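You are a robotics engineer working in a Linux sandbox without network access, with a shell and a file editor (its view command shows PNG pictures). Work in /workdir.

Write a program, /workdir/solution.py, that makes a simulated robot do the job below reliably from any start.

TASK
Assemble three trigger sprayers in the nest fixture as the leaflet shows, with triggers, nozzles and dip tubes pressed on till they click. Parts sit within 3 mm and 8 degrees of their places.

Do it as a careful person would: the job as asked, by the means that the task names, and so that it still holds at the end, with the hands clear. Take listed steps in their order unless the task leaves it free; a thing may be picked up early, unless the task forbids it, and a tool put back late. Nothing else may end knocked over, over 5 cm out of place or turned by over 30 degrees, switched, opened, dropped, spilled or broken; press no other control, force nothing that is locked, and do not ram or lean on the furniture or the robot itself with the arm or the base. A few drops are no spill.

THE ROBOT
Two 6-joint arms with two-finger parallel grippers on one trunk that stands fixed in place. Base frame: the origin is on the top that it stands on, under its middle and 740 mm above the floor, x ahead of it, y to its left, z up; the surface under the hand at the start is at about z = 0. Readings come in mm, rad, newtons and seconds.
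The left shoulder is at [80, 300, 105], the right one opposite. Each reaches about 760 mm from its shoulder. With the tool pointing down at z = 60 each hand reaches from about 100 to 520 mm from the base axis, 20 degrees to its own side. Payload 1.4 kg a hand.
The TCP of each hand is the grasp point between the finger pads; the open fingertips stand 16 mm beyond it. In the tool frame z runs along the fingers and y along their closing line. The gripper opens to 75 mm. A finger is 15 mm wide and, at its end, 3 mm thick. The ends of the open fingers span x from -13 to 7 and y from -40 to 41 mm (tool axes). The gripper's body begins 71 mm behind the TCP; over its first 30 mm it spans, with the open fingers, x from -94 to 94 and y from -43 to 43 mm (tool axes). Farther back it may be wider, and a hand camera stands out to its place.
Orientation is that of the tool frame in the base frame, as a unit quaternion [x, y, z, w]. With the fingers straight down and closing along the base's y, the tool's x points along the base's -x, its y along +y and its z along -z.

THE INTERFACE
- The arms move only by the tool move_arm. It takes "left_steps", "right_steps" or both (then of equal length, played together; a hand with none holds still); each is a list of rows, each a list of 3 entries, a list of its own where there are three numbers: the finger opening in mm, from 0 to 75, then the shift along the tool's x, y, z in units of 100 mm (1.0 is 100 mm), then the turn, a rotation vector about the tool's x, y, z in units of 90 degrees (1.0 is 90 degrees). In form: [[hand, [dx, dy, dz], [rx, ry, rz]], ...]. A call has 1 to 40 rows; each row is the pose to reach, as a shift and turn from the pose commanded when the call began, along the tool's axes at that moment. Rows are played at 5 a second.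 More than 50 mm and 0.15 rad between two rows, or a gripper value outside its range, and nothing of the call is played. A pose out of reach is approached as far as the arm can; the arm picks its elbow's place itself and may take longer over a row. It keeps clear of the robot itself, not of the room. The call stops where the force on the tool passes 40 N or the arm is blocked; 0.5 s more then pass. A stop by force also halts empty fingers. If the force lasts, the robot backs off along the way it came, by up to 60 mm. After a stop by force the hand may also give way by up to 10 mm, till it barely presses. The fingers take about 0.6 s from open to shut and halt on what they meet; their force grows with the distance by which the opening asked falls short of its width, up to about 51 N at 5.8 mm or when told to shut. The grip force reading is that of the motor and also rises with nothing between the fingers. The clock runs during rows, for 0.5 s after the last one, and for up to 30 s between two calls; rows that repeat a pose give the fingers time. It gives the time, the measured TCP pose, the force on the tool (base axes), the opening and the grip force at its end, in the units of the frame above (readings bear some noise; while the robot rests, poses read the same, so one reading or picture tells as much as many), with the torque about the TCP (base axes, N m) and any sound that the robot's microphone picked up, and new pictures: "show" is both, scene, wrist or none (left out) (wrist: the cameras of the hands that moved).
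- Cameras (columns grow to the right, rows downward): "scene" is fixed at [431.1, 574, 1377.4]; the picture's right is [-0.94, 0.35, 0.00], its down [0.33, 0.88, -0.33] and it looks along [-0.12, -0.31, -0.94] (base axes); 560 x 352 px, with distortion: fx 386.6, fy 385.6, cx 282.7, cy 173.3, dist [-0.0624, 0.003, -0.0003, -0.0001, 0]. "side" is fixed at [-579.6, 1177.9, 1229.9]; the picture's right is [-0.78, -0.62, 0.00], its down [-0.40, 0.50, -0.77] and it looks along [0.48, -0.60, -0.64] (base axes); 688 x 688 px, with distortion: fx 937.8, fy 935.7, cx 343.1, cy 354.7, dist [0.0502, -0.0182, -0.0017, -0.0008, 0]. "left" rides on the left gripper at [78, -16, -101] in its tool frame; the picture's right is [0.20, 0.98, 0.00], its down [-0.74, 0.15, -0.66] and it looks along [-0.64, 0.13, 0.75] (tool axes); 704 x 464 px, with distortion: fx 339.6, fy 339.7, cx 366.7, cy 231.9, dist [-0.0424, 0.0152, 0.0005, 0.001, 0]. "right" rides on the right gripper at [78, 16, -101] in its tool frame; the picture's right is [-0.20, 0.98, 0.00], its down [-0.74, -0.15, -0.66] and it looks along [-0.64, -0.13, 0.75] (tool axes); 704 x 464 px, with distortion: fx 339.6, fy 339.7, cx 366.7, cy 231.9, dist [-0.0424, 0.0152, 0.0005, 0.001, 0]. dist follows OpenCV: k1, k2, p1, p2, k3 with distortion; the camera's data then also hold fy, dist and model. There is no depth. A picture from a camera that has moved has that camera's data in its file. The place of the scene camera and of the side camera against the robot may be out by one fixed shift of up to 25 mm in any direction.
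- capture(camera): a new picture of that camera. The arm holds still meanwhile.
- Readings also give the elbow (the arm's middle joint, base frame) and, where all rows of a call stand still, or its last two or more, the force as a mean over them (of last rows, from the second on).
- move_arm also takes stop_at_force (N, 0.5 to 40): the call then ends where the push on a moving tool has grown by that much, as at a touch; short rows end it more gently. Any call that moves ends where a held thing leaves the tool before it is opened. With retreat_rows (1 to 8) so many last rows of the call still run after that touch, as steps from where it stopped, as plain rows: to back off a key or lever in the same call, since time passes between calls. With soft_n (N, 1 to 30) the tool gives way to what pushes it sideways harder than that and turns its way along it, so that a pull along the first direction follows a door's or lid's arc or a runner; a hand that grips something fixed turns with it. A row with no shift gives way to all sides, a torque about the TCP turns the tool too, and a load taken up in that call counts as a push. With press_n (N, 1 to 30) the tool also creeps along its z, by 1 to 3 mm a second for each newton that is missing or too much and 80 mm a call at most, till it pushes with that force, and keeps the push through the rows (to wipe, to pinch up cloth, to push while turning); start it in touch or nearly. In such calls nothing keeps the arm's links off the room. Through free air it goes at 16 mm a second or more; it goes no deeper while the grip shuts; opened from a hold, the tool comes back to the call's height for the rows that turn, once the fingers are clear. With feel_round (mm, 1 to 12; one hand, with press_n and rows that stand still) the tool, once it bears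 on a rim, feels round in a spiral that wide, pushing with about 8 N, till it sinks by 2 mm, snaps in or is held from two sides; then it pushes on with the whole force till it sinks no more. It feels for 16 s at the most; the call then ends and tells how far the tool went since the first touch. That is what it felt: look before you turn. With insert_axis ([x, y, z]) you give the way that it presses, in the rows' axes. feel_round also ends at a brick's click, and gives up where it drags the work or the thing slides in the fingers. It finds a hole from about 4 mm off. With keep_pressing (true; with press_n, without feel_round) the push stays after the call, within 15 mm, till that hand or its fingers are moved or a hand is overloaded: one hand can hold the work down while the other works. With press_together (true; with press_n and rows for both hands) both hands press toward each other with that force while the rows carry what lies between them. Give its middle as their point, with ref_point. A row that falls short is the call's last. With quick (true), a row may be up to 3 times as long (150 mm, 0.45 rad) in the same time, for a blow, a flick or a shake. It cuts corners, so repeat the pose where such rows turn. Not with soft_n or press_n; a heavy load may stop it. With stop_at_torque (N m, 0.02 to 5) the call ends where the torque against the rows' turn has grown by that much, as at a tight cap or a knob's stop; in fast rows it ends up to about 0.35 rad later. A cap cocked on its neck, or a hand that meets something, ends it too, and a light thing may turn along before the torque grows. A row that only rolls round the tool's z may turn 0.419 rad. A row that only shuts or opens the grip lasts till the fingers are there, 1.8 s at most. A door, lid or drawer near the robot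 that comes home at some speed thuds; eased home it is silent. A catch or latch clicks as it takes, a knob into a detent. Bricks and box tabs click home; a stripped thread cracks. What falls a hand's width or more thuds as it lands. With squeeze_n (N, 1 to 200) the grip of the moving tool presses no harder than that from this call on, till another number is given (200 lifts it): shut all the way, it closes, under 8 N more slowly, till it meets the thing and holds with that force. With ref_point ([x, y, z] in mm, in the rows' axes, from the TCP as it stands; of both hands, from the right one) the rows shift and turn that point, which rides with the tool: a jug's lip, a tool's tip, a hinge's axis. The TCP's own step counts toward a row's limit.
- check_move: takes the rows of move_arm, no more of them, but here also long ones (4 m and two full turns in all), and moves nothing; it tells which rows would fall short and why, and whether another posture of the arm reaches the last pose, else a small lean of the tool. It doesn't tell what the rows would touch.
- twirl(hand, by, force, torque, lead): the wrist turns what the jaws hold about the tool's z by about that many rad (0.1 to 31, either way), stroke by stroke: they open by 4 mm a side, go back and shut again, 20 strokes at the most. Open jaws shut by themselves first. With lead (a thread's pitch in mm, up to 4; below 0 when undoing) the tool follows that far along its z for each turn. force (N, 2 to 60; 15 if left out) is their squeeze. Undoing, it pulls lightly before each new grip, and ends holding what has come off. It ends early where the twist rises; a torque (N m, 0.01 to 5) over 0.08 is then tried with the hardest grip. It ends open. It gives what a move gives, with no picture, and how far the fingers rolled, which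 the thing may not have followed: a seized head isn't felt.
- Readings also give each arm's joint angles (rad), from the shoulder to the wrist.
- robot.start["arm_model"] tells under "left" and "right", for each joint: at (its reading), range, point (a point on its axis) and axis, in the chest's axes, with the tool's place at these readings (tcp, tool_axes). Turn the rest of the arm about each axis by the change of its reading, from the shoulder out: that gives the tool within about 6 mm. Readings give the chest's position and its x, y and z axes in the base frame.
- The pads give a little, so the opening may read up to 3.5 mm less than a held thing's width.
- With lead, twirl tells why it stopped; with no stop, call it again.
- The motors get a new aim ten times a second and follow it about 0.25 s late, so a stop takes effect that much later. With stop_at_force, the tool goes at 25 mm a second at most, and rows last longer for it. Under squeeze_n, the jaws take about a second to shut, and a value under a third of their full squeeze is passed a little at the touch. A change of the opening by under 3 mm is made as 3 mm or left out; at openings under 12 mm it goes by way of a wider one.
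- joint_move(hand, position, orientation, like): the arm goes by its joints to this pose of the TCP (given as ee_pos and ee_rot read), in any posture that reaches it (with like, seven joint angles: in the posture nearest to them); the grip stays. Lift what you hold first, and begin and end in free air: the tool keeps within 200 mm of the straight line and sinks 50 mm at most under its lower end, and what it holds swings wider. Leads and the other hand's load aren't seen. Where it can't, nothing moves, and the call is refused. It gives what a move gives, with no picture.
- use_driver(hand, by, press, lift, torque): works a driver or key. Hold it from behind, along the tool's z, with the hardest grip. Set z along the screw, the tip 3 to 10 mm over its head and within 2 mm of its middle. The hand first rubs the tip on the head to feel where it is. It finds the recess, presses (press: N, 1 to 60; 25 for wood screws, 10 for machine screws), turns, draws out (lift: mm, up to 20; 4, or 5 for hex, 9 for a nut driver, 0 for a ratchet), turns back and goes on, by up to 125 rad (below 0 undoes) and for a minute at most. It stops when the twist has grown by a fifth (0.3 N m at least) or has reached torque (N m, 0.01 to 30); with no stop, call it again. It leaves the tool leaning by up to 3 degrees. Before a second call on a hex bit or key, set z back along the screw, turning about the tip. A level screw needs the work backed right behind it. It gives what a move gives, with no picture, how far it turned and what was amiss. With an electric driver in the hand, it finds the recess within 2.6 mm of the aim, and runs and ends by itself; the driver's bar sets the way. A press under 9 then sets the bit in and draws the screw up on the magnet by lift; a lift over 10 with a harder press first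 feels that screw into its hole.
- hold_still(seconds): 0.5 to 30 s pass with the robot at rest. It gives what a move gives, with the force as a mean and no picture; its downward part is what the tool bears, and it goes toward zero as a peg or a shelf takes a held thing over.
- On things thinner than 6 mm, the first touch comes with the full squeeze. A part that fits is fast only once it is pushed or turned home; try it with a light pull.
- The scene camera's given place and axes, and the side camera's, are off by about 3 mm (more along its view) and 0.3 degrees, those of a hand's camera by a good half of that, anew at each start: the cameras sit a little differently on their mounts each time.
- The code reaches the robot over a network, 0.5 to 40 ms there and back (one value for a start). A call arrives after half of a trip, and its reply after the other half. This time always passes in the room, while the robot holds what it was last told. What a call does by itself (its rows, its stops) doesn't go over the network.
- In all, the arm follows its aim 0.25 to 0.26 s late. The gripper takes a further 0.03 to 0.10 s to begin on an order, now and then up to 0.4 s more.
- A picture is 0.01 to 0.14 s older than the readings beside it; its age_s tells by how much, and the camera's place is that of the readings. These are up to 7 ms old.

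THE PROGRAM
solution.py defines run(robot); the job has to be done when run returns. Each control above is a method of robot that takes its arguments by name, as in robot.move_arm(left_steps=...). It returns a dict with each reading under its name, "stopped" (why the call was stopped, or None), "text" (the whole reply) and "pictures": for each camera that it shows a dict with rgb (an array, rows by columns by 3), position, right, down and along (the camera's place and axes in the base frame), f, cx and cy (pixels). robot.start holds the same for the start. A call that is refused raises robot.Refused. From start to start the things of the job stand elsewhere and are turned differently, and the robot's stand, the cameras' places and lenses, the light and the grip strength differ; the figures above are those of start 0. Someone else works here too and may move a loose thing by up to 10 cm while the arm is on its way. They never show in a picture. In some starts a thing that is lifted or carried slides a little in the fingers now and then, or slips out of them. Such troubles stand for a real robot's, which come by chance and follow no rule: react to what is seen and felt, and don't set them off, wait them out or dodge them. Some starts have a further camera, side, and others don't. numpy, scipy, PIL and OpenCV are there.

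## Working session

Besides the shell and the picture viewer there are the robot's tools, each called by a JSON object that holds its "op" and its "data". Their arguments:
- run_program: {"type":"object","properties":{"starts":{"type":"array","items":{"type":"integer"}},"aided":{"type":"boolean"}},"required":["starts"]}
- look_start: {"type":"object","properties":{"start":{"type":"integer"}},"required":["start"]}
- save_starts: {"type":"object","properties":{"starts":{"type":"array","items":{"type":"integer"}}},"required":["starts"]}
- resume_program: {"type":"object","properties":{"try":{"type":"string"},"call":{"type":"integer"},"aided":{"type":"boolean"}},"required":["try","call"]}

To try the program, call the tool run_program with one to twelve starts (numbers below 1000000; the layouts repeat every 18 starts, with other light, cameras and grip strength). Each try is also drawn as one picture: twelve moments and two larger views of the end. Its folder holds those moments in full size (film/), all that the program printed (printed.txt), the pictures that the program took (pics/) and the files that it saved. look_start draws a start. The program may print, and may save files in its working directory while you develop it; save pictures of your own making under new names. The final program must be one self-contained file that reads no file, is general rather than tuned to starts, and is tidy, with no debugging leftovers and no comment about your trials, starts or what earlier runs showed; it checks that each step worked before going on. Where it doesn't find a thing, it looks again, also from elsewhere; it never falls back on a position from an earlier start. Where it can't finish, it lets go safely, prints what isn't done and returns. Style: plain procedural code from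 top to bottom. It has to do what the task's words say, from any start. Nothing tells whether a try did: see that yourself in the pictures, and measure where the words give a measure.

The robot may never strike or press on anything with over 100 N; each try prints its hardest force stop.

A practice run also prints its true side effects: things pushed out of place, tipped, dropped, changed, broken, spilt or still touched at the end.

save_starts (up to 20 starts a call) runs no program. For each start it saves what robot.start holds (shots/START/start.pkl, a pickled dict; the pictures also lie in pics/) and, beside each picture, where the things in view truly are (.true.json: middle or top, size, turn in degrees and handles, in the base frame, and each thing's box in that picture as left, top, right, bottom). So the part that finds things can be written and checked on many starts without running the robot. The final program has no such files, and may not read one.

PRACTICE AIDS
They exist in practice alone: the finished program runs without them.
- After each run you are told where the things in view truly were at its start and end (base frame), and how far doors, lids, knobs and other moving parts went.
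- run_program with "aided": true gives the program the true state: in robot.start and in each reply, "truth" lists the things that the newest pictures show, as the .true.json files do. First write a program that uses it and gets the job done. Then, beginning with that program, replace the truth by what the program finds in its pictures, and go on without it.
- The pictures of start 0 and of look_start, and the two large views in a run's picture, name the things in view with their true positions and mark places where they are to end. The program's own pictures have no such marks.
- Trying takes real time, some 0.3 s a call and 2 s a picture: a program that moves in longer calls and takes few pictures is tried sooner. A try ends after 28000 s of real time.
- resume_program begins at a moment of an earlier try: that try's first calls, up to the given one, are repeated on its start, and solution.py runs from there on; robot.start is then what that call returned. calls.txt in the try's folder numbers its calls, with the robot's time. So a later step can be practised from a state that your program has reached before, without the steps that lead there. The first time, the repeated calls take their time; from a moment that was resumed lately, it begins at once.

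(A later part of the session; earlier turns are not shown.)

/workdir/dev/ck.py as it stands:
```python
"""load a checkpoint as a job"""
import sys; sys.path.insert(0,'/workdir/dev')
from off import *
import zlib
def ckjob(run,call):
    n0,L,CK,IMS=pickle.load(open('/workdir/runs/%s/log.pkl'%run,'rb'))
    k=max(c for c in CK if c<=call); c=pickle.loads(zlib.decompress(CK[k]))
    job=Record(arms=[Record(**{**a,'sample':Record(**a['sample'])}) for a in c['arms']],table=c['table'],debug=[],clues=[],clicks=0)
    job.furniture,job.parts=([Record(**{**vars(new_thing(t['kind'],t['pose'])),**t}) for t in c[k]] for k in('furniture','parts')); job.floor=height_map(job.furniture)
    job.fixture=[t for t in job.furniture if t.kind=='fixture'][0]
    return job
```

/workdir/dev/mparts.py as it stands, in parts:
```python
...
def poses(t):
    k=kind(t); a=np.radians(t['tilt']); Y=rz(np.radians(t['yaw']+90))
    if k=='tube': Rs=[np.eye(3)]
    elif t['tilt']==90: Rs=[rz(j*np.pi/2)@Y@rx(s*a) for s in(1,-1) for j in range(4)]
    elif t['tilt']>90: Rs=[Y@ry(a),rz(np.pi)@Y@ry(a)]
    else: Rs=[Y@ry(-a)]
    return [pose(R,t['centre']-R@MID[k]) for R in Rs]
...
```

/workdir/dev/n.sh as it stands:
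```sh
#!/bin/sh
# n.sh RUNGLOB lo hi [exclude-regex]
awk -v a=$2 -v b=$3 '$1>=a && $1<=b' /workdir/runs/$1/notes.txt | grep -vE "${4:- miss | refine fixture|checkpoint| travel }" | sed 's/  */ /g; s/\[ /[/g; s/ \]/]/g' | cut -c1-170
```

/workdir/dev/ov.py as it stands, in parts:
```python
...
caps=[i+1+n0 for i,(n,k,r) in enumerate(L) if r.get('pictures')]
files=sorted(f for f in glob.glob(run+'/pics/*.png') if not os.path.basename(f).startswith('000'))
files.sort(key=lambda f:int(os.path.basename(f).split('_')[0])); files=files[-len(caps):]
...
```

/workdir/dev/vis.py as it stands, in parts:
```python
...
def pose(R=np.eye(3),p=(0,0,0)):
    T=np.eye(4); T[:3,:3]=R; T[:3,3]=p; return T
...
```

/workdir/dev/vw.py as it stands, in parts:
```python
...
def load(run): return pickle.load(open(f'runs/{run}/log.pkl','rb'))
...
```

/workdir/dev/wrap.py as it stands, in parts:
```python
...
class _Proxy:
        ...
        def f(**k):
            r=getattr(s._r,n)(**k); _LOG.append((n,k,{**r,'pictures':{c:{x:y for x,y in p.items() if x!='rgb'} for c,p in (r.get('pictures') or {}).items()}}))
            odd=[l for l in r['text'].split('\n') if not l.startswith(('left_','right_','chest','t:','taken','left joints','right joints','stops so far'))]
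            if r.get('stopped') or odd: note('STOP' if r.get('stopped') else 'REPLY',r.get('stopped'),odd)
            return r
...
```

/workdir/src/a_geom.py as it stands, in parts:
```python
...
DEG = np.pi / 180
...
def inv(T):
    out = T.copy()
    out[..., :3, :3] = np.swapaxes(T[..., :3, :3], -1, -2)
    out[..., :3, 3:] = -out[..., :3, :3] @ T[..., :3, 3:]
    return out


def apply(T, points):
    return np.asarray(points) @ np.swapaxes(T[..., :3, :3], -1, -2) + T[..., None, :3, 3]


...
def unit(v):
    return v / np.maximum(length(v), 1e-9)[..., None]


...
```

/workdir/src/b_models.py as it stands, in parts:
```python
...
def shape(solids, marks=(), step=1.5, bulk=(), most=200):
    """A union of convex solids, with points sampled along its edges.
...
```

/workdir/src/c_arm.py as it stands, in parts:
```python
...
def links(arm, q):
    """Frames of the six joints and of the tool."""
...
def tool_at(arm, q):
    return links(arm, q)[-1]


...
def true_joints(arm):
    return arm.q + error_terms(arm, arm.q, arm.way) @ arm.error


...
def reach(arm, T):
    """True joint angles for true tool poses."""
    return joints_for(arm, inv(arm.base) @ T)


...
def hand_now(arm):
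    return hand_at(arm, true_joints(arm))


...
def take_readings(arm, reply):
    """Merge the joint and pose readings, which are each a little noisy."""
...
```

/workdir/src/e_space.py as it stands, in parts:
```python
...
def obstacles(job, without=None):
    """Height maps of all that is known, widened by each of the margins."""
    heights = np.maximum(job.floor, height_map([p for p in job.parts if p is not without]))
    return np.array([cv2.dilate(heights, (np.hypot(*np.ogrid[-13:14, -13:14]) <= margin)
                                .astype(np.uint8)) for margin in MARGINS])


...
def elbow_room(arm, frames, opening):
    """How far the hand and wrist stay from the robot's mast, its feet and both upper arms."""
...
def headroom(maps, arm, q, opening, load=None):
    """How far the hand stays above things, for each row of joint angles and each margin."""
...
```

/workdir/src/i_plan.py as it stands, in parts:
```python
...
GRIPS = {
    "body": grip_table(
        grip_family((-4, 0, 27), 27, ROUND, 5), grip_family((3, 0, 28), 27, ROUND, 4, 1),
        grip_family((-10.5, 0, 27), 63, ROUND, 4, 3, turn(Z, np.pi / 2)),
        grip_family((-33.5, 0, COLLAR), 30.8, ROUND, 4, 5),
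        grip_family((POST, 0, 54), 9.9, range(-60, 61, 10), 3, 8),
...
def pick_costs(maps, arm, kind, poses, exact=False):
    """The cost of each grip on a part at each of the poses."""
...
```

```bash
cd /workdir && cat src/g_parts.py src/h_survey.py
```

```text
# ---------------------------------------------------------------- finding the parts

def resting(kind, *turns):
    """Poses of a part on the floor with its middle over the origin, from (pitch, roll) pairs."""
    form = SHAPES[kind]
    poses = np.array([turn(Y, pitch * DEG) @ turn(X, roll * DEG) for pitch, roll in turns])
    poses = poses @ shift(*-form.middle)
    return shift(z=-apply(poses, form.corners)[..., Z].min(1)) @ poses


RESTS = {"body": resting("body", (0, 0), (-27.3, 0), (2.2, 90), (2.2, -90), (90, 0), (-90, 0)),
         "tube": resting("tube", (-2.6, 0), (0, 0)),
         "trigger": resting("trigger", (-33.5, 0), (0, 90), (0, -90), (15.5, 180), (0, 0), (90, 0)),
         "nozzle": resting("nozzle", (0, 0), (90, 0), (0, 180)),
         "piston": resting("piston", (0, 0), (90, 0))}
LEANS = {kind: resting(kind, *[(pitch, roll) for pitch in range(-75, 76, 15) for roll in rolls])
         for kind, rolls in (("body", range(0, 360, 45)), ("trigger", range(0, 360, 30)),
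                             ("nozzle", (0, 45, 135, 180)), ("piston", (0,)), ("tube", (0,)))}


def own_colour(kind):
    return "violet" if kind in VIOLET else "light"


def evidence(view, kind, known):
    """For each pixel: above 0 where it speaks for a new part of this kind, below where against."""
    known = [thing for thing in known if in_sight(view, thing)]
    colour = view.colours[own_colour(kind)] / np.float32(255)
    if kind in VIOLET:
        alike = [thing for thing in known if thing.kind in (*VIOLET, "leaflet")]
    else:
        alike = [thing for thing in known if thing.kind not in (*VIOLET, *TRAYS)]
        plain = np.maximum(view.colours["solid"] / np.float32(255) - view.colours["violet"] / 128, 0)
        colour = np.maximum(colour, 0.8 * plain * ~silhouette(view, known, 2))
    signs = 2 * colour - 1
    return np.where(silhouette(view, alike, 2), np.minimum(signs, 0.1), signs).astype(np.float32)


def unhidden(view, points, known):
    shown = np.ones(len(points), bool)
    for thing in known:
        if in_sight(view, thing):
            shown &= ~hidden(thing, view.pose[:3, 3], points, 0)
    return shown


def clearest_views(views, place, known, count):
    """The views that show a place best, and from different sides."""
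    points = place + 10 * BALL * [1, 1, 0.4]
    weights = np.array([view_weight(view, points).mean() for view in views])
    for k in np.flatnonzero(weights):
        weights[k] = (view_weight(views[k], points) * unhidden(views[k], points, known)).mean()
    sides = unit(np.array([view.pose[:3, 3] for view in views]) - place)
    chosen = []
    while len(chosen) < count and weights.max() > 0.08:
        k = weights.argmax()
        chosen.append(views[k])
        weights = weights * np.minimum(1, 0.6 + length(sides - sides[k])) * (np.arange(len(views)) != k)
    return chosen


def likely_places(job, views, signs, kind, fresh):
    """Places where the pictures agree on something of the part's colour, best first."""
    points = table_grid(3)
    height, size = {"body": (22, 7), "tube": (13, 2), "piston": (9, 1)}.get(kind, (8, 2))
    points[..., Z] = job.floor[cells_of(points)]
    possible = (job.table[cells_of(points)] & (points[..., Z] < 56)).ravel()
    points[..., Z] += np.where((points[..., Z] < 2) & (kind == "tube"), 5, height)
    flat = points.reshape(-1, 3)
    marks = [value_at(signs[id(view.rgb)] * view.clear, pixels(view, flat)) for view in views]
    some = np.flatnonzero((np.max(marks[-fresh:], 0) > 0.3) & possible)
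    total, weight = np.zeros((2, len(flat)))
    for view, mark in zip(views, marks):
        share = view_weight(view, flat[some]) ** 2
        share[share > 0] *= unhidden(view, flat[some][share > 0], job.furniture + job.parts)
        total[some] += share * (mark[some] + 0.3)
        weight[some] += share
    votes = cv2.GaussianBlur((total / (weight + 0.08)).clip(0).reshape(points.shape[:2]), (0, 0),
                             size / 2)
    places = []
    while votes.max() > 0.3 and len(places) < 12:
        places.append(flat[votes.argmax()])
        votes[length((points - places[-1])[..., :2]) < 12 + 3 * size] = 0
    return places


def edge_layers(view, signs, low, high):
    """Part of a picture as edge strengths in eight directions, and its colour's evidence."""
    size = tuple((high - low).tolist())

    def cut(image):
        return cv2.warpAffine(image, np.array([[1.0, 0, -low[0]], [0, 1, -low[1]]]), size)

    gx, gy = cut(view.gx).astype(np.float32), cut(view.gy).astype(np.float32)
    rises = [length(gx * np.cos(a) + gy * np.sin(a)) for a in np.arange(8) * np.pi / 8]
    layers = []
    for k in range(8):
        power = np.maximum(rises[k] - 1.5 * rises[k - 4] - view.grain, 0)
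        layers.append(power / (power + 8 * view.grain))
    return np.array([cv2.GaussianBlur(cv2.dilate(layer, None), (0, 0), 1)
                     for layer in [*layers, cut(signs)]]), cut


def guesses(job, views, signs, kind, place, rests):
    """For each turn and rest, the pose near a place that best matches the pictures; best first."""
    form = SHAPES[kind]
    yaws = turn(Z, np.arange(0, 360, 4 if kind == "tube" else 10) * DEG)
    poses = (yaws[:, None] @ rests).reshape(-1, 4, 4)
    poses = shift(*place[:2], job.floor[cells_of(place)]) @ poses
    x, y, step = {"body": (22, 22, 2.2), "tube": (54, 3.6, 1.8),
                  "trigger": (18, 18, 1.8)}.get(kind, (9.6, 9.6, 1.2))
    moves = apply(yaws.repeat(len(rests), 0),
                  np.mgrid[-x:x + 1:step, -y:y + 1:step, 0:1].reshape(3, -1).T)
    lower = cv2.erode(job.floor, None, iterations=5)
    level, upper = (heights[cells_of(place + moves)].astype(float)
                    for heights in (lower, cv2.dilate(lower, None, iterations=7)))
    if np.any(upper > level + 1):
        moves, level = np.hstack([moves, moves]), np.hstack([level, upper])
    moves[..., Z] = level - job.floor[cells_of(place)] + 8 * (level == 6) * (kind == "tube")
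    order = np.random.default_rng(0).permutation(len(form.points))
    scores = np.zeros(moves.shape[:2])
    for view in views:
        toward = unit((inv(poses) @ view.pose)[:, :3, 3] - form.middle)
        a, b = toward @ form.n1[order].T, toward @ form.n2[order].T
        shows = (a * b < 0) | (form.sharp[order] & (np.minimum(a, b) > 0.12))
        index = order[np.argsort(~shows, 1, kind="stable")[:, :70]]
        spots = pixels(view, apply(poses, form.points[index]))
        ahead = pixels(view, apply(poses, (form.points + form.along)[index])) - spots
        layer = np.rint(np.arctan2(ahead[..., 0], -ahead[..., 1]) * 8 / np.pi).astype(int) % 8
        middles = apply(poses, [form.middle])
        slides = np.rint(pixels(view, middles + moves) - pixels(view, middles)).astype(int)
        spots = np.rint(spots).astype(int)
        low = spots.min((0, 1)) + slides.min((0, 1))
        high = spots.max((0, 1)) + slides.max((0, 1)) + 1
        layers, cut = edge_layers(view, signs[id(view.rgb)], low, high)
        around = place + 0.5 * form.radius * BALL * [1, 1, 0]
        front = [t for t in job.furniture + job.parts if t.kind in (*RESTS, "body tray", "fixture")
                 and hidden(t, view.pose[:3, 3], around, 0).any()]
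        clear = cut((view.clear & ~silhouette(view, front)).astype(np.uint8))
        layers = np.where(clear, layers[:8] + 0.25 * layers[8], 0.25).astype(np.float32)
        stride = [1, high[0] - low[0]]
        cells = (layer * clear.size + (spots - low) @ stride).astype(np.int32)
        weight = 0.2 + view_weight(view, place + 10 * BALL).mean()
        for k in range(len(poses)):
            scores[k] += weight * layers.take(cells[k, :, None] + slides[k] @ stride).mean(0)
    best = moves[np.arange(len(poses)), scores.argmax(1)]
    return (shift(*best.T) @ poses)[np.argsort(-scores.max(1))]


def difference(kind, A, B):
    """The angle between two poses of a part, as far as its symmetry lets it show."""
    if kind == "nozzle":
        return np.min([angle_between(A, B @ turn(Z, k * np.pi / 2)) for k in range(4)], 0)
    if kind in ("piston", "tube"):
        axis = Z if kind == "piston" else X
        return np.arccos(np.clip((A[..., :3, axis] * B[..., :3, axis]).sum(-1), -1, 1))
    return angle_between(A, B)


def belief(views, part, known, signs=None):
    """How well the pictures bear a part out.

    That is the share of its edges that show, less the shares of wrong colour within it,
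    of its own colour round it, and of edges within it that it doesn't have.
    """
    others = [thing for thing in known if thing is not part]
    tally, whole, seen = np.zeros(4), np.full(4, 1e-6), False
    for found in all_edges(views, [part], others, 1.5):
        view, nearest = found.view, np.abs(found.offsets).min(1)
        seen |= value_at(view.clear, pixels(view, apply(part.pose, part.shape.points)))
        inside = silhouette(view, [part]).astype(np.uint8)
        wider = cv2.dilate(inside, None, iterations=2)
        rim = (cv2.dilate(inside, None, iterations=5) > wider) & view.clear
        rows, columns = np.nonzero(wider)
        far = length((inv(view.pose) @ part.pose @ shift(*part.shape.middle))[:3, 3])
        points = apply(view.pose, rays(view, np.column_stack([columns, rows])) * far)
        shown = unhidden(view, points, others) & view.clear[rows, columns]
        spots = rows[shown], columns[shown]
        core = cv2.erode(inside, None)[spots] > 0
        lacking = view.colours["violet" if part.kind in VIOLET else "solid"][spots] < 100
        lacking |= (view.colours["violet"][spots] > 128) & (part.kind not in VIOLET)
        lacking &= (view.colours["light"][spots] < 128) | (part.kind != "nozzle")
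        drawn = np.zeros_like(inside)
        drawn[tuple(np.rint(found.spots[nearest < 2]).astype(int).T[::-1])] = 1
        stray = core & (cv2.dilate(drawn, None, iterations=2)[spots] == 0) & (part.kind != "tube")
        energy = length(view.gx[spots]) ** 2 + length(view.gy[spots]) ** 2
        own = signs[id(view.rgb)] if signs else evidence(view, part.kind, others)
        tally += (found.span @ (nearest < 0.9), lacking[core].sum(), (own[rim] > 0.3).sum(),
                  energy[stray].sum())
        whole += found.span.sum(), core.sum(), rim.sum(), energy.sum()
    return tally / (whole + [4, 0, 0, 0]) @ [min(1, np.mean(seen) / 0.6), -1, -1, -1]


def fit_part(views, kind, pose, known, level, signs=None):
    """Refine a guess, either freely or keeping its height and tilt, and judge the result."""
    part = new_thing(kind, pose, 4, 0.15)
    if level:
        part.firm = np.diag(np.array([6, 6, 0.3, 0.003, 0.003, 0.2]) ** -2.0)
    loose = [Record(**{**vars(view), "home": view.pose, "firm": view.firm / 6}) for view in views]
    adjust(loose, [part], (6 if kind in VIOLET else 3.5, 3.5, 2.5, 2), known)
    part.level, part.belief = level, belief(loose, part, known, signs) + 0.05 * level
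    return part


def possible(job, part):
    """Whether the part lies on something, and not in it."""
    points = apply(part.pose, part.shape.points)
    above = points[:, Z] - job.floor[cells_of(points)]
    depths = np.max([np.full(len(points), -9.0)] + [
        depth_in(planes, apply(inv(other.pose), points)) for other in job.parts if other is not part
        for planes in other.shape.planes], 0)
    return (min(above.min(), -depths.max()) < 2.5 and np.percentile(above, 6) > -2.5
            and np.mean(depths > -0.5) < 0.2)


def identify(job, views, signs, kind, place):
    """The part of this kind that best explains the pictures at a place, with its belief."""
    known = job.furniture + job.parts
    best = Record(belief=0.0)
    for rests in (RESTS[kind], LEANS[kind]):
        poses = guesses(job, views, signs, kind, place, rests)
        for _ in range(4):
            for level in (True, False) if rests is RESTS[kind] and kind != "tube" else (False,):
                part = fit_part(views, kind, poses[0], known, level, signs)
                if part.belief > best.belief and possible(job, part):
                    best = part
            if best.belief > 0.75 and best.pose[Z, Z] > 0.8:
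                return best
            alike = length(poses[:, Z, :3] - poses[0, Z, :3]) < 0.1
            poses = poses[(difference(kind, poses, poses[0]) > 25 * DEG)
                          & ~(alike & (kind == "nozzle") & (abs(poses[0, Z, Z]) > 0.9))]
        if not 0.12 < best.belief < 0.6:
            break
    return best


def missing(job, kind):
    return 3 - sum(part.kind == kind for part in job.parts)


def find_racked_tubes(job, views):
    for rack in [thing for thing in job.furniture if thing.kind == "rack"]:
        for y in (-48, 0, 48):
            known, hub = job.furniture + job.parts, apply(rack.pose, [(50, y, 20)])[0]
            near = clearest_views(views, hub, known, 3)
            tube = fit_part(near, "tube", rack.pose @ shift(63.3, y, 20), known, True)
            note("racked", 0, 0, (inv(rack.pose) @ tube.pose)[X, 3], tube.belief)
            if tube.belief > 0.4 and missing(job, "tube") and possible(job, tube):
                job.parts.append(tube)


def find_parts(job, views, kind, fresh=0):
    """Add the unknown parts of a kind that show in the views, or in the last fresh ones."""
    tried, doubtful = [], []
    if kind == "tube" and missing(job, kind):
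        find_racked_tubes(job, views)
    while missing(job, kind):
        known = job.furniture + job.parts
        signs = {id(view.rgb): evidence(view, kind, known) for view in views}
        for place in likely_places(job, views, signs, kind, fresh):
            near = clearest_views(views, place, known, 3)
            if near and all(length(place - other) > 8 for other in tried):
                tried.append(place)
                doubtful.append(identify(job, near, signs, kind, place))
                doubtful[-1].belief -= 0.08 * (len(near) == 1)
                note("candidate", kind, place, len(near), doubtful[-1].belief)
                if doubtful[-1].belief > 0.55:
                    break
        doubtful = sorted((part for part in doubtful if part.belief > 0.36 and possible(job, part)),
                          key=lambda part: part.belief)
        if not doubtful:
            return
        job.parts.append(doubtful.pop())


# ---------------------------------------------------------------- looking round

SWEEP = ([(swing, 260, 135, 0, 0, 75) for swing in (50, 20, -10, -35, -60)]
         + [(swing, 270, 150, 8, roll, opening) for swing, roll, opening in
            ((-55, -50, 45), (-30, 50, 45), (-15, -70, 15), (10, 70, 15), (35, -50, 30))])
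OUTLOOKS = [(swing, out, up, lean, roll) for swing in range(-90, 131, 20)
            for out, up, lean in ((150, 130, -20), (190, 135, -25), (200, 160, 0), (280, 110, -12),
                                  (330, 135, 3), (400, 115, 5), (470, 125, 18), (520, 120, 28))
            for roll in (-100, -50, 0, 50, 100)]
FURNITURE = ("leaflet", "parts tray", "fixture", "rack", "body tray")


def look(job, arm):
    set_fingers(job, arm, arm.opening, 1, show="wrist")
    return new_view(arm, job.reply["pictures"][arm.name])


def search_area(job, place, size):
    """Points over the table, each with a wish to see it that fades with its distance from place."""
    points = table_grid(20).reshape(-1, 3)
    points[:, Z] = job.floor[cells_of(points)] + 8.0
    shoulder = np.hypot(points[:, X] - 60, np.abs(points[:, Y]) - 300)
    points = points[(points[:, Z] < 64) & (shoulder < 680) & (shoulder > 70)]
    return Record(points=points, wish=1 / (1 + (length(points - place) / size) ** 4))


def mark_seen(job, area, view):
    weight = view_weight(view, area.points) * unhidden(view, area.points, job.furniture + job.parts)
    area.wish *= 1 - np.clip(1.6 * weight, 0, 0.85)


def look_further(job, area):
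    """Take the picture that shows most of what is still to be seen."""
    maps = np.maximum(obstacles(job), 80)
    options = []
    for arm in job.arms:
        q = np.array([posture(arm, *outlook) for outlook in OUTLOOKS])
        q = q[leeway(arm, q) > 0.08]
        for goal in q[headroom(maps, arm, q, 75)[:, -1] > 5]:
            view = Record(**{**vars(arm.sample), "pose": hand_at(arm, goal) @ arm.mount})
            shown = np.clip(1.6 * view_weight(view, area.points), 0, 0.85)
            way = np.abs(goal - arm.q) @ LEVERS + 600 * arm.parked
            options.append((shown @ area.wish / (3000 + way), arm, goal, shown))
    _, arm, goal, shown = max(options, key=lambda option: option[0])
    area.wish *= 1 - 0.4 * shown
    travel(job, arm, goal, 75)
    view = look(job, arm)
    mark_seen(job, area, view)
    return view


def take_stock(job, views, fresh):
    """Find what isn't known yet, and calibrate the arms on all that is."""
    count = len(job.furniture)
    for kind in FURNITURE:
        if all(thing.kind != kind for thing in job.furniture):
            job.furniture += filter(None, [find_furniture(views, job.furniture, kind)])
    fixed = [thing for thing in job.furniture if thing.kind in FURNITURE[1:]]
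    scopes = (14, 9, 6, 3.5, 2.5, 2) if len(job.furniture) > count else (6, 3.5, 2)
    adjust(views, fixed + job.parts, scopes, job.furniture, job.arms)
    if len(job.furniture) > count:
        leaflet = [thing for thing in job.furniture if thing.kind == "leaflet"]
        adjust(views, leaflet, (14, 8, 5), job.furniture, steady=True)
    job.floor, job.table = height_map(job.furniture), table_top(views)
    for kind in RESTS:
        find_parts(job, views, kind, fresh)
    adjust(views, fixed + job.parts, (3.5, 2.5, 2), job.furniture, job.arms)
    job.floor = height_map(job.furniture)


def survey(job):
    """Sweep both cameras over the table, then look further until everything is found."""
    for arm in job.arms:
        follow(job, arm, [posture(arm, 0, 260, 150, 5), posture(arm, *PARKED)], rest=0)
        arm.parked = True
    views = []
    for arm in job.arms:
        own = []
        for *outlook, opening in SWEEP:
            travel(job, arm, posture(arm, *outlook), opening)
            own.append(look(job, arm))
        fit_mount(arm, own[::2])
        rough_calibration(arm, own)
        arm.sample = own[0]
        views += own
    take_stock(job, views, len(views))
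    area = search_area(job, (250, 150, 0), 520)
    for view in views:
        mark_seen(job, area, view)
    for _ in range(6):
        note("stock", [t.kind for t in job.furniture], [missing(job, kind) for kind in RESTS])
        if len(job.furniture) > len(FURNITURE) and not any(missing(job, kind) for kind in RESTS):
            break
        views += [look_further(job, area) for _ in range(4)]
        take_stock(job, views, 4)


def search(job, kind, place, views=()):
    """Look for the missing parts of a kind, near the given place first."""
    views, area = list(views), search_area(job, place, 130)
    for view in views:
        mark_seen(job, area, view)
    for _ in range(20):
        if views:
            find_parts(job, views, kind, 1)
        if not missing(job, kind):
            return
        views.append(look_further(job, area))
```

```bash
cd /workdir && cat > dev/t12.py <<'EOF'
from ck import *
job=ckjob('025_start79',330)
part=[p for p in job.parts if p.kind=='trigger' and p.nest is None][0]
print(part.pose.round(2), part.level)
maps=obstacles(job,part)
g=GRIPS['trigger']
for arm in job.arms:
    c=pick_costs(maps,arm,'trigger',part.pose[None],True)[0]
    print(arm.name, arm.error[:6]/DEG)
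    for k in np.argsort(c)[:14]:
        if np.isinf(c[k]): break
        T=part.pose@g.poses[k]; q=reach(arm,T)
        print(k,round(c[k],1),g.tolls[k],g.widths[k],'z',T[:3,2].round(2),'y',T[:3,1].round(2),q.round(2),[elbow_room(arm,links(arm,(q-arm.error[:6])[None]),np.array([o])).round(1) for o in (27,42,75)])
job=ckjob('025_start79',430)
for t,toll in job.arms[1].failures[-26:]: print(t[:3,3].round(0),t[:3,2].round(2),t[:3,1].round(2),toll)
EOF
OMP_NUM_THREADS=1 python3 dev/t12.py; python3 dev/ov.py 025_start79 "-330" 1 700 full
```

```text
[[   0.74    0.47   -0.49  122.6 ]
 [  -0.39    0.88    0.26 -198.45]
 [   0.55   -0.      0.83    4.62]
 [   0.      0.      0.      1.  ]] True
left [ 0.16  1.16 -0.24 -1.95  0.03 -3.14]
right [-0.02  0.82 -0.05 -0.6  -0.54 -2.52]
22 4.9 0.0 16.7 z [-0.49  0.26 -0.83] y [ 0.47  0.88 -0.  ] [0.21 0.06 2.5  1.06 1.2  0.61] [array([19.]), array([14.6]), array([6.1])]
24 5.5 0.0 16.7 z [-0.35  0.19 -0.92] y [ 0.47  0.88 -0.  ] [ 0.3  -0.14  2.55  1.04  1.28  0.75] [array([13.9]), array([9.3]), array([0.4])]
94 6.9 2.0 16.7 z [-0.49  0.26 -0.83] y [ 0.47  0.88 -0.  ] [0.21 0.05 2.49 1.07 1.2  0.61] [array([18.9]), array([14.4]), array([6.])]
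96 7.6 2.0 16.7 z [-0.35  0.19 -0.92] y [ 0.47  0.88 -0.  ] [ 0.3  -0.14  2.54  1.05  1.28  0.75] [array([13.8]), array([9.1]), array([0.3])]
26 8.4 0.0 16.7 z [-0.21  0.11 -0.97] y [ 0.47  0.88 -0.  ] [ 0.43 -0.32  2.59  1.03  1.38  0.9 ] [array([8.8]), array([3.8]), array([-5.5])]
98 10.6 2.0 16.7 z [-0.21  0.11 -0.97] y [ 0.47  0.88 -0.  ] [ 0.43 -0.32  2.58  1.04  1.38  0.9 ] [array([8.6]), array([3.6]), array([-5.7])]
28 17.2 0.0 16.7 z [-0.06  0.03 -1.  ] y [ 0.47  0.88 -0.  ] [ 0.6  -0.47  2.62  1.03  1.51  1.09] [array([3.6]), array([-1.7]), array([-11.7])]
100 19.5 2.0 16.7 z [-0.06  0.03 -1.  ] y [ 0.47  0.88 -0.  ] [ 0.61 -0.47  2.61  1.04  1.51  1.09] [array([3.4]), array([-1.9]), array([-11.9])]
[156. -65.  23.] [-0.02  0.06 -1.  ] [-0.92 -0.38 -0.  ] 2
[ 124. -199.   22.] [-0.36  0.19 -0.92] [ 0.47  0.88 -0.  ] 25
[ 121. -196.   23.] [-0.06  0.03 -1.  ] [ 0.47  0.88 -0.01] 25
[ 126. -200.   21.] [-0.49  0.26 -0.83] [ 0.47  0.88 -0.01] 25
[ 119. -195.   23.] [ 0.09 -0.06 -0.99] [ 0.47  0.88 -0.01] 25
[ 126. -200.   21.] [-0.5   0.26 -0.83] [ 0.47  0.88 -0.01] 25
[ 122. -198.   23.] [-0.22  0.1  -0.97] [ 0.47  0.88 -0.01] 25
[ 126. -200.   21.] [-0.5   0.25 -0.83] [ 0.47  0.88 -0.01] 25
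[ 119. -195.   23.] [ 0.08 -0.06 -0.99] [ 0.48  0.88 -0.01] 25
[ 122. -198.   23.] [-0.22  0.1  -0.97] [ 0.47  0.88 -0.01] 25
[ 119. -195.   23.] [ 0.08 -0.06 -0.99] [ 0.48  0.88 -0.02] 25
[ 126. -200.   21.] [-0.5   0.25 -0.83] [ 0.47  0.88 -0.02] 25
[ 119. -195.   23.] [ 0.08 -0.06 -1.  ] [ 0.48  0.88 -0.02] 25
[ 126. -200.   21.] [-0.51  0.25 -0.82] [ 0.47  0.88 -0.02] 25
[ 122. -198.   23.] [-0.23  0.1  -0.97] [ 0.48  0.88 -0.02] 25
[ 126. -199.   21.] [-0.51  0.25 -0.82] [ 0.47  0.88 -0.02] 25
[ 119. -195.   23.] [ 0.07 -0.06 -1.  ] [ 0.48  0.88 -0.02] 25
[ 123. -198.   23.] [-0.23  0.1  -0.97] [ 0.48  0.88 -0.02] 25
[ 119. -195.   23.] [ 0.07 -0.07 -1.  ] [ 0.48  0.88 -0.02] 25
[ 126. -200.   21.] [-0.51  0.25 -0.82] [ 0.47  0.88 -0.02] 25
[ 119. -195.   25.] [ 0.07 -0.07 -1.  ] [ 0.48  0.88 -0.03] 25
[ 126. -200.   21.] [-0.51  0.25 -0.82] [ 0.47  0.88 -0.02] 25
[ 122. -198.   25.] [-0.24  0.1  -0.97] [ 0.48  0.88 -0.03] 25
[ 119. -195.   25.] [ 0.06 -0.07 -1.  ] [ 0.48  0.88 -0.03] 25
[ 126. -200.   21.] [-0.51  0.25 -0.82] [ 0.47  0.88 -0.03] 25
[ 122. -198.   25.] [-0.24  0.1  -0.97] [ 0.48  0.88 -0.03] 25
```

View /workdir/view/a.png

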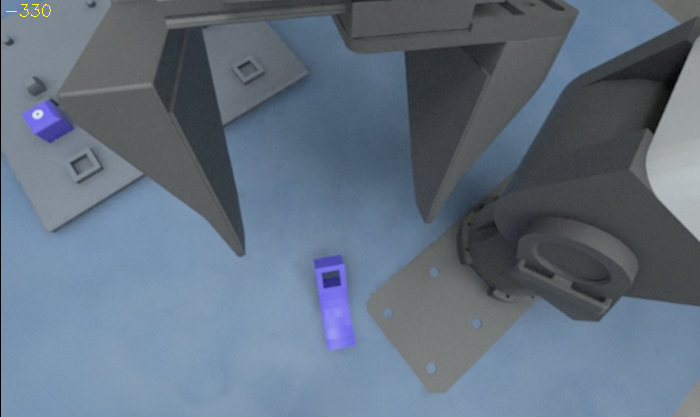

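```bash
cd /workdir && cat > dev/t12.py <<'EOF'
from ck import *
job=ckjob('025_start79',330)
n0,L,CK,IMS=pickle.load(open('runs/025_start79/log.pkl','rb'))
arm=job.arms[1]
for c in range(331,352):
    n,k,r=L[c-1]
    take_readings(arm,r)
    st=k.get('right_steps')
    print(c,len(st),st[0][0],round(arm.width),tool_at(arm,arm.q)[:3,3].round(0),arm.q.round(2),[float(elbow_room(arm,links(arm,arm.q[None]),np.array([o])).round(1)[0]) for o in (27,42,75)],[l[60:] for l in r['text'].split('\n') if 'out of reach' in l])
EOF
OMP_NUM_THREADS=1 python3 dev/t12.py
```

```text
331 3 75.0 75 [ 138. -207.   94.] [ 0.24 -0.24  2.3   1.41  1.31  0.73] [30.7, 23.7, 8.5] []
332 1 75.0 75 [ 138. -207.   94.] [ 0.24 -0.24  2.3   1.41  1.31  0.73] [30.6, 23.6, 8.4] []
333 4 41.7 42 [ 130. -204.   72.] [ 0.27 -0.22  2.39  1.31  1.3   0.75] [26.7, 19.4, 3.6] ["ow 2 (row 2: the arm would meet the robot's body; short by 10.0 mm and 0.0 rad)"]
334 5 41.7 42 [ 130. -204.   98.] [ 0.28 -0.26  2.31  1.43  1.3   0.75] [27.8, 20.7, 5.3] []
335 6 75.0 75 [ 137. -177.   95.] [ 0.66 -0.44  2.3   1.31  1.52  1.19] [48.1, 40.8, 24.8] []
336 1 75.0 75 [ 137. -176.   95.] [ 0.66 -0.44  2.29  1.31  1.52  1.2 ] [48.4, 41.1, 25.1] []
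337 4 41.7 42 [ 129. -189.   72.] [ 0.63 -0.48  2.41  1.25  1.52  1.16] [29.7, 24.9, 8.5] ["ow 2 (row 2: the arm would meet the robot's body; short by 13.0 mm and 0.0 rad)"]
338 5 41.7 42 [ 129. -190.  100.] [ 0.62 -0.48  2.3   1.37  1.52  1.16] [35.0, 27.8, 12.2] []
339 7 75.0 75 [ 145. -211.   93.] [ 0.14 -0.05  2.27  1.44  1.25  0.6 ] [35.6, 28.7, 13.8] []
340 1 75.0 75 [ 145. -211.   93.] [ 0.14 -0.05  2.26  1.44  1.25  0.59] [35.4, 28.5, 13.6] []
341 4 41.7 42 [ 132. -205.   70.] [ 0.18 -0.04  2.36  1.34  1.23  0.63] [30.5, 23.3, 7.8] ["ow 2 (row 2: the arm would meet the robot's body; short by 9.0 mm and 0.0 rad)"]
342 5 41.7 42 [ 132. -204.   97.] [ 0.19 -0.09  2.29  1.46  1.22  0.63] [30.3, 23.2, 7.7] []
343 9 75.0 75 [ 128. -173.   94.] [ 0.89 -0.5   2.3   1.33  1.67  1.41] [45.4, 38.0, 22.0] []
344 1 75.0 75 [ 129. -173.   94.] [ 0.89 -0.5   2.31  1.32  1.67  1.41] [45.6, 38.3, 22.2] []
345 4 26.7 27 [ 127. -186.   71.] [ 0.86 -0.54  2.42  1.26  1.68  1.38] [26.5, 21.6, 7.7] ["ow 2 (row 2: the arm would meet the robot's body; short by 11.0 mm and 0.0 rad)"]
346 5 26.7 27 [ 127. -186.   98.] [ 0.85 -0.54  2.31  1.37  1.68  1.38] [35.0, 27.8, 12.0] []
347 9 75.0 74 [ 146. -210.   92.] [ 0.14 -0.04  2.26  1.44  1.25  0.6 ] [37.0, 30.1, 15.3] []
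348 1 75.0 74 [ 146. -210.   92.] [ 0.15 -0.04  2.26  1.44  1.25  0.6 ] [37.1, 30.2, 15.4] []
349 4 41.7 42 [ 133. -205.   70.] [ 0.18 -0.03  2.36  1.34  1.23  0.63] [31.4, 24.3, 8.7] ["ow 2 (row 2: the arm would meet the robot's body; short by 9.0 mm and 0.0 rad)"]
350 5 41.7 42 [ 133. -203.   96.] [ 0.19 -0.09  2.29  1.45  1.23  0.64] [31.8, 24.7, 9.2] []
351 6 75.0 74 [ 131. -202.   94.] [ 0.39 -0.39  2.33  1.38  1.39  0.91] [27.6, 20.4, 4.8] []
```

```bash
cd /workdir && dev/n.sh 025_start87 0 30 | grep -E "MAKE|PLAN|cand.*nozz" ; dev/n.sh 025_start87 412 480 " miss | refine fixture|checkpoint| in | press| ease| travel " | grep -v -E "^(43[0-9]|44[0-9]|45[0-4])"; python3 dev/ov.py 025_start87 "-418,-422,-460,-474" 2 500 full
```

```text
413 REPLY None ['heard: snap']
419 refine body 0.70 162.17 [-0.1 -0.5 -0. 0. 0. -0.7]
419 refine body 0.71 156.62 [0.1 0.6 -1. -0.1 -0. -0.2]
419 body 0.70 0.71 0.38
419 refine nozzle 0.72 118.07 [0.1 -0.1 0.1 -0.5 0.8 0.8]
419 result nozzle 0.72 [0.1 -0.1 0.1 -0.5 0.8 0.8]
419 PLAN nozzle [331.9 -58.2 0.] left 4.22 False
422 refine nozzle 0.77 92.95 [-0.1 0. 0. -0. 0.1 -0.4]
422 belief 0.71
424 FAILED PICK False
425 PLAN nozzle [58.3 -74.6 0.4] right 5.74 False
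428 refine nozzle 0.77 89.63 [-0.5 -0.3 0. -0. 0. 0.4]
428 belief 0.73
457 refine nozzle 0.77 94.39 [0.1 -0.3 0. -0. -0.1 0.1]
457 belief 0.72
460 refine nozzle 0.68 108.31 [-1.1 -0.2 -0.5 0. -0.1 -0.1]
464 no grip 0.68 0.00 17
465 FAILED PICK True
466 PLAN nozzle [332. -58.5 0.1] left 10.02 False
468 refine nozzle 0.77 102.72 [-0.2 0.2 0. 0. 0.1 -0.2]
468 belief 0.70
471 refine nozzle 0.76 118.86 [1.4 0.5 -0.8 -0. -0. 1.]
475 no grip 0.76 0.00 17
476 FAILED PICK True
477 PLAN nozzle [331.8 -58.2 0.1] right 17.24 True
480 refine nozzle 0.73 97.00 [-3. 5.9 0. 0. -0. 0.3]
480 belief 0.64
480 MAKE ROOM nozzle [328.8 -52.3 0.1] inf
480 PLAN nozzle [328.8 -52.3 0.1] left inf False
480 PLAN tube [238.2 383.2 20.4] left 26.42 True
```

View /workdir/view/a.png

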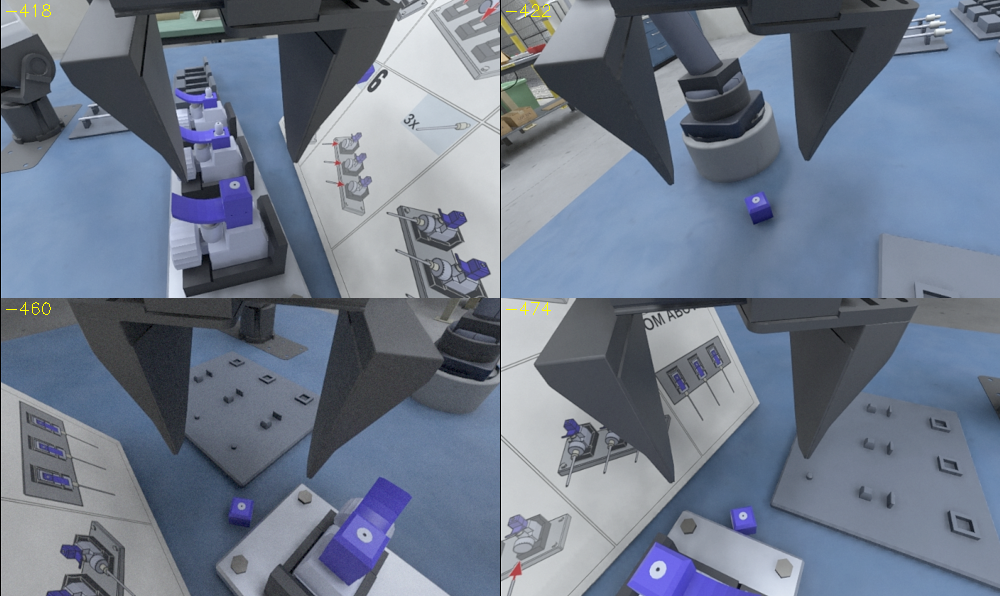

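```bash
cd /workdir && sed -i "s/if not os.path.basename(f).startswith('000'))/if not os.path.basename(f).startswith('000') and 'scene' not in f)/" dev/ov.py && dev/n.sh 025_start87 420 425 "checkpoint"; dev/n.sh 025_start87 455 476 "checkpoint"; python3 dev/ov.py 025_start87 "-457,-460,-468,-471" 2 600 full
```

```text
420 miss 1042 [0.4 1.3 1.3] [1.7 -3.5 -2.3 5.1 -5.8 -9.] [-0.2 1.3 -1.2]
420 travel left 1237 3
421 miss 792 [-1.2 1.6 1.4] [0.1 -19.9 29.4 -14.2 -2.2 -7.6] [-3.3 3. -2.]
422 refine fixture 0.72 244.74 [-0.4 0.2 -0.2 0. 0.1 0.]
422 refine nozzle 0.77 92.95 [-0.1 0. 0. -0. 0.1 -0.4]
422 belief 0.71
422 travel left 86 1
423 miss 54 [-0.6 0.5 -3.7] [0.5 3.1 9.5 -7. -0.4 -2.1] [-0.9 1.4 -0.8]
424 miss 21 [-3.2 3.5 5.8] [2.1 -18.6 9.7 14.6 2.4 -1.6] [-0.4 -0.4 14.1]
424 FAILED PICK False
425 miss 41 [-0.5 -0.1 -0.4] [0.9 -10.1 18.9 -15.3 0.1 0.4] [-2.4 2.7 -0.6]
425 PLAN nozzle [58.3 -74.6 0.4] right 5.74 False
425 travel left 1172 3
455 miss 984 [1.7 1.2 0.] [7.1 -4.3 3.4 -2.4 -4.2 -3.8] [-0.6 1.4 -2.1]
455 travel left 1026 3
456 miss 783 [-1.8 0.3 -0.9] [3.2 -6.5 13.6 -7.6 1.2 1.8] [-1.3 2.9 -0.3]
457 refine fixture 0.68 217.00 [-0. 1.1 -0.3 0.1 0.2 0.1]
457 refine nozzle 0.77 94.39 [0.1 -0.3 0. -0. -0.1 0.1]
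457 belief 0.72
457 travel left 68 1
458 miss 51 [-1.6 1.3 0.7] [1.5 -7.3 8.6 -0.1 0.6 -1.2] [0. 1.2 1.2]
459 miss 25 [-2.8 3.2 5.4] [1.2 -14.6 0.5 21.1 1.2 -0.7] [-1.1 -0.8 14.5]
460 refine nozzle 0.68 108.31 [-1.1 -0.2 -0.5 0. -0.1 -0.1]
461 miss 19 [-2.2 3.5 10.2] [1. -22.2 -6.5 31.6 4. -2.2] [-4.5 4.1 22.4]
464 no grip 0.68 0.00 17
465 FAILED PICK True
466 miss 41 [0.4 -1.5 0.1] [2. 1.9 -2.5 -3.6 1.5 -0.5] [0. -0.1 -1.5]
466 PLAN nozzle [332. -58.5 0.1] left 10.02 False
466 travel left 341 1
467 miss 510 [0.4 -0.7 0.6] [-0. 4.6 -10.1 4.7 -0.5 3.5] [-1.6 1.4 0.4]
468 refine fixture 0.69 277.34 [-0.6 -1.2 -0.2 -0.1 0. -0.1]
468 refine nozzle 0.77 102.72 [-0.2 0.2 0. 0. 0.1 -0.2]
468 belief 0.70
468 travel left 103 1
469 miss 55 [0.2 -0.4 -1.2] [1.1 12.9 -17. 12.6 2.9 4.8] [2.7 -3.5 0.2]
470 miss 26 [-1. 2.8 4.2] [0.4 -4.4 -9.3 22.8 5. 4.1] [-0.2 -1.9 8.6]
471 refine nozzle 0.76 118.86 [1.4 0.5 -0.8 -0. -0. 1.]
472 miss 19 [-2.7 2.7 9.3] [4.3 -16.1 -9.6 30.6 6.9 5.3] [-1.2 -1.3 21.9]
475 no grip 0.76 0.00 17
476 FAILED PICK True
```

View /workdir/view/a.png

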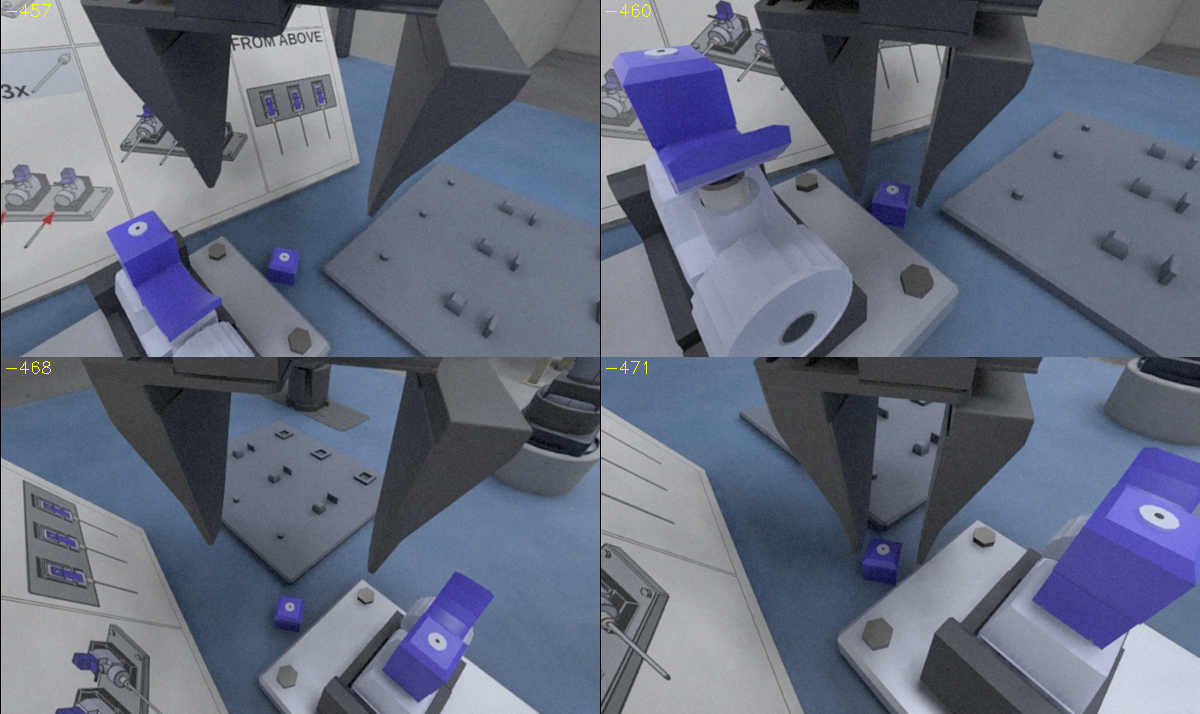

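```bash
cd /workdir && cat > dev/t12.py <<'EOF'
from ck import *
n0,L,CK,IMS=pickle.load(open('runs/025_start87/log.pkl','rb'))
for c,ck in((424,425),(459,466),(461,466),(470,477),(472,477)):
    job=ckjob('025_start87',ck)
    arm=job.arms[0]
    n,k,r=L[c-1]
    take_readings(arm,r)
    H=hand_now(arm)
    print(c,H[:3,3].round(1),H[:3,2].round(2),arm.width,arm.force,r['left_ft_torque'])
    F=np.array(arm.force);M=np.array(r['left_ft_torque'])*1e3
    p=np.cross(F,M)/(F@F); print('   line of force',(H[:3,3]+p).round(0),unit(F).round(2))
    fr=[arm.base@f for f in links(arm,true_joints(arm))]
    print('   joints',[f[:3,3].round(0) for f in fr[2:6]])
    for t in job.parts:
        if t.nest is not None and t.kind in('nozzle',):
            P=apply(inv(H)@t.pose,t.shape.corners); print('   ',t.kind,t.nest,t.pose[:3,3].round(0),P[P[:,2].argmin()].round(0))
    part=[p for p in job.parts if p.kind=='nozzle' and abs(p.pose[0,3]-332)<5][0]
    print('   room',headroom(obstacles(job,part),arm,true_joints(arm)[None],arm.width).round(1))
print([ (t.kind,t.pose[:3,3].round(0),t.pose[:3,0].round(2)) for t in job.furniture])
lf=[t for t in job.furniture if t.kind=='leaflet'][0]
print([apply(lf.pose,s).round(0) for s in lf.shape.solids])
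EOF
OMP_NUM_THREADS=1 python3 dev/t12.py
```

```text
424 [328.1 -54.2  30.4] [ 0.05 -0.07 -1.  ] 26.9 [-0.4 -0.4 14.1] [0.22, -0.14, 0.01]
   line of force [338. -39.  31.] [-0.03 -0.03  1.  ]
   joints [array([192., 128., 287.]), array([341., -75., 273.]), array([345., -79., 200.]), array([345., -79., 200.])]
    nozzle 0 [334.  14.  76.] [ 57.  42. -66.]
   room [[ 0.4 -1.6 -1.6 -1.6]]
459 [328.6 -51.7  31.9] [ 0.15 -0.21 -0.97] 26.9 [-1.1 -0.8 14.5] [0.24, -0.09, 0.02]
   line of force [335. -35.  33.] [-0.08 -0.05  1.  ]
   joints [array([168., 162., 320.]), array([317., -38., 275.]), array([329., -52., 204.]), array([329., -52., 204.])]
    nozzle 0 [334.  14.  76.] [ 43.  41. -73.]
    nozzle 1 [334.  99.  76.] [110.  89. -91.]
   room [[ 1.4 -0.6 -0.7 -0.7]]
461 [327.9 -51.7  30.1] [ 0.15 -0.21 -0.97] 26.8 [-4.5  4.1 22.4] [0.31, -0.2, 0.05]
   line of force [337. -38.  29.] [-0.19  0.18  0.96]
   joints [array([167., 162., 321.]), array([315., -37., 274.]), array([327., -52., 202.]), array([327., -52., 202.])]
    nozzle 0 [334.  14.  76.] [ 42.  41. -75.]
    nozzle 1 [334.  99.  76.] [109.  90. -93.]
   room [[-0.3 -2.3 -6.7 -6.7]]
470 [330.9 -55.8  31.4] [-0.07 -0.04 -1.  ] 27.4 [-0.2 -1.9  8.6] [0.18, 0.11, 0.01]
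   line of force [318. -36.  36.] [-0.02 -0.22  0.98]
   joints [array([171., 136., 304.]), array([306., -75., 275.]), array([307., -74., 201.]), array([307., -74., 201.])]
    nozzle 0 [334.  14.  76.] [ 46. -58. -64.]
    nozzle 1 [334.  99.  76.] [  95. -127.  -68.]
   room [[-0.4 -0.4 -0.4 -0.4]]
472 [331.8 -54.3  29.2] [-0.07 -0.04 -1.  ] 27.4 [-1.2 -1.3 21.9] [0.4, 0.15, 0.03]
   line of force [325. -36.  30.] [-0.05 -0.06  1.  ]
   joints [array([171., 137., 304.]), array([307., -73., 273.]), array([308., -73., 199.]), array([308., -73., 199.])]
    nozzle 0 [334.  14.  76.] [ 46. -56. -66.]
    nozzle 1 [334.  99.  76.] [  95. -124.  -70.]
   room [[-2.6 -2.7 -2.7 -2.7]]
[('stand', array([0., 0., 0.]), array([1., 0., 0.])), ('leaflet', array([404.,   5.,   0.]), array([ 0.99, -0.15,  0.  ])), ('parts tray', array([ 230., -175.,   -0.]), array([ 1.,  0., -0.])), ('fixture', array([326., 100.,   0.]), array([1., 0., 0.])), ('rack', array([174., 335.,  -0.]), array([ 1.,  0., -0.])), ('body tray', array([316., 386.,  -0.]), array([ 1., -0.,  0.]))]
[array([[ 371., -203.,    1.],
       [ 374., -203.,    1.],
       [ 439.,  212.,    1.],
       [ 436.,  212.,    1.],
       [ 518., -226.,  265.],
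       [ 521., -226.,  265.],
       [ 586.,  189.,  265.],
       [ 583.,  189.,  265.]]), array([[ 371., -203.,    0.],
       [ 561., -233.,    0.],
       [ 626.,  182.,    0.],
       [ 436.,  212.,    0.],
       [ 371., -203.,    1.],
       [ 561., -233.,    1.],
       [ 626.,  182.,    1.],
       [ 436.,  212.,    1.]])]
```

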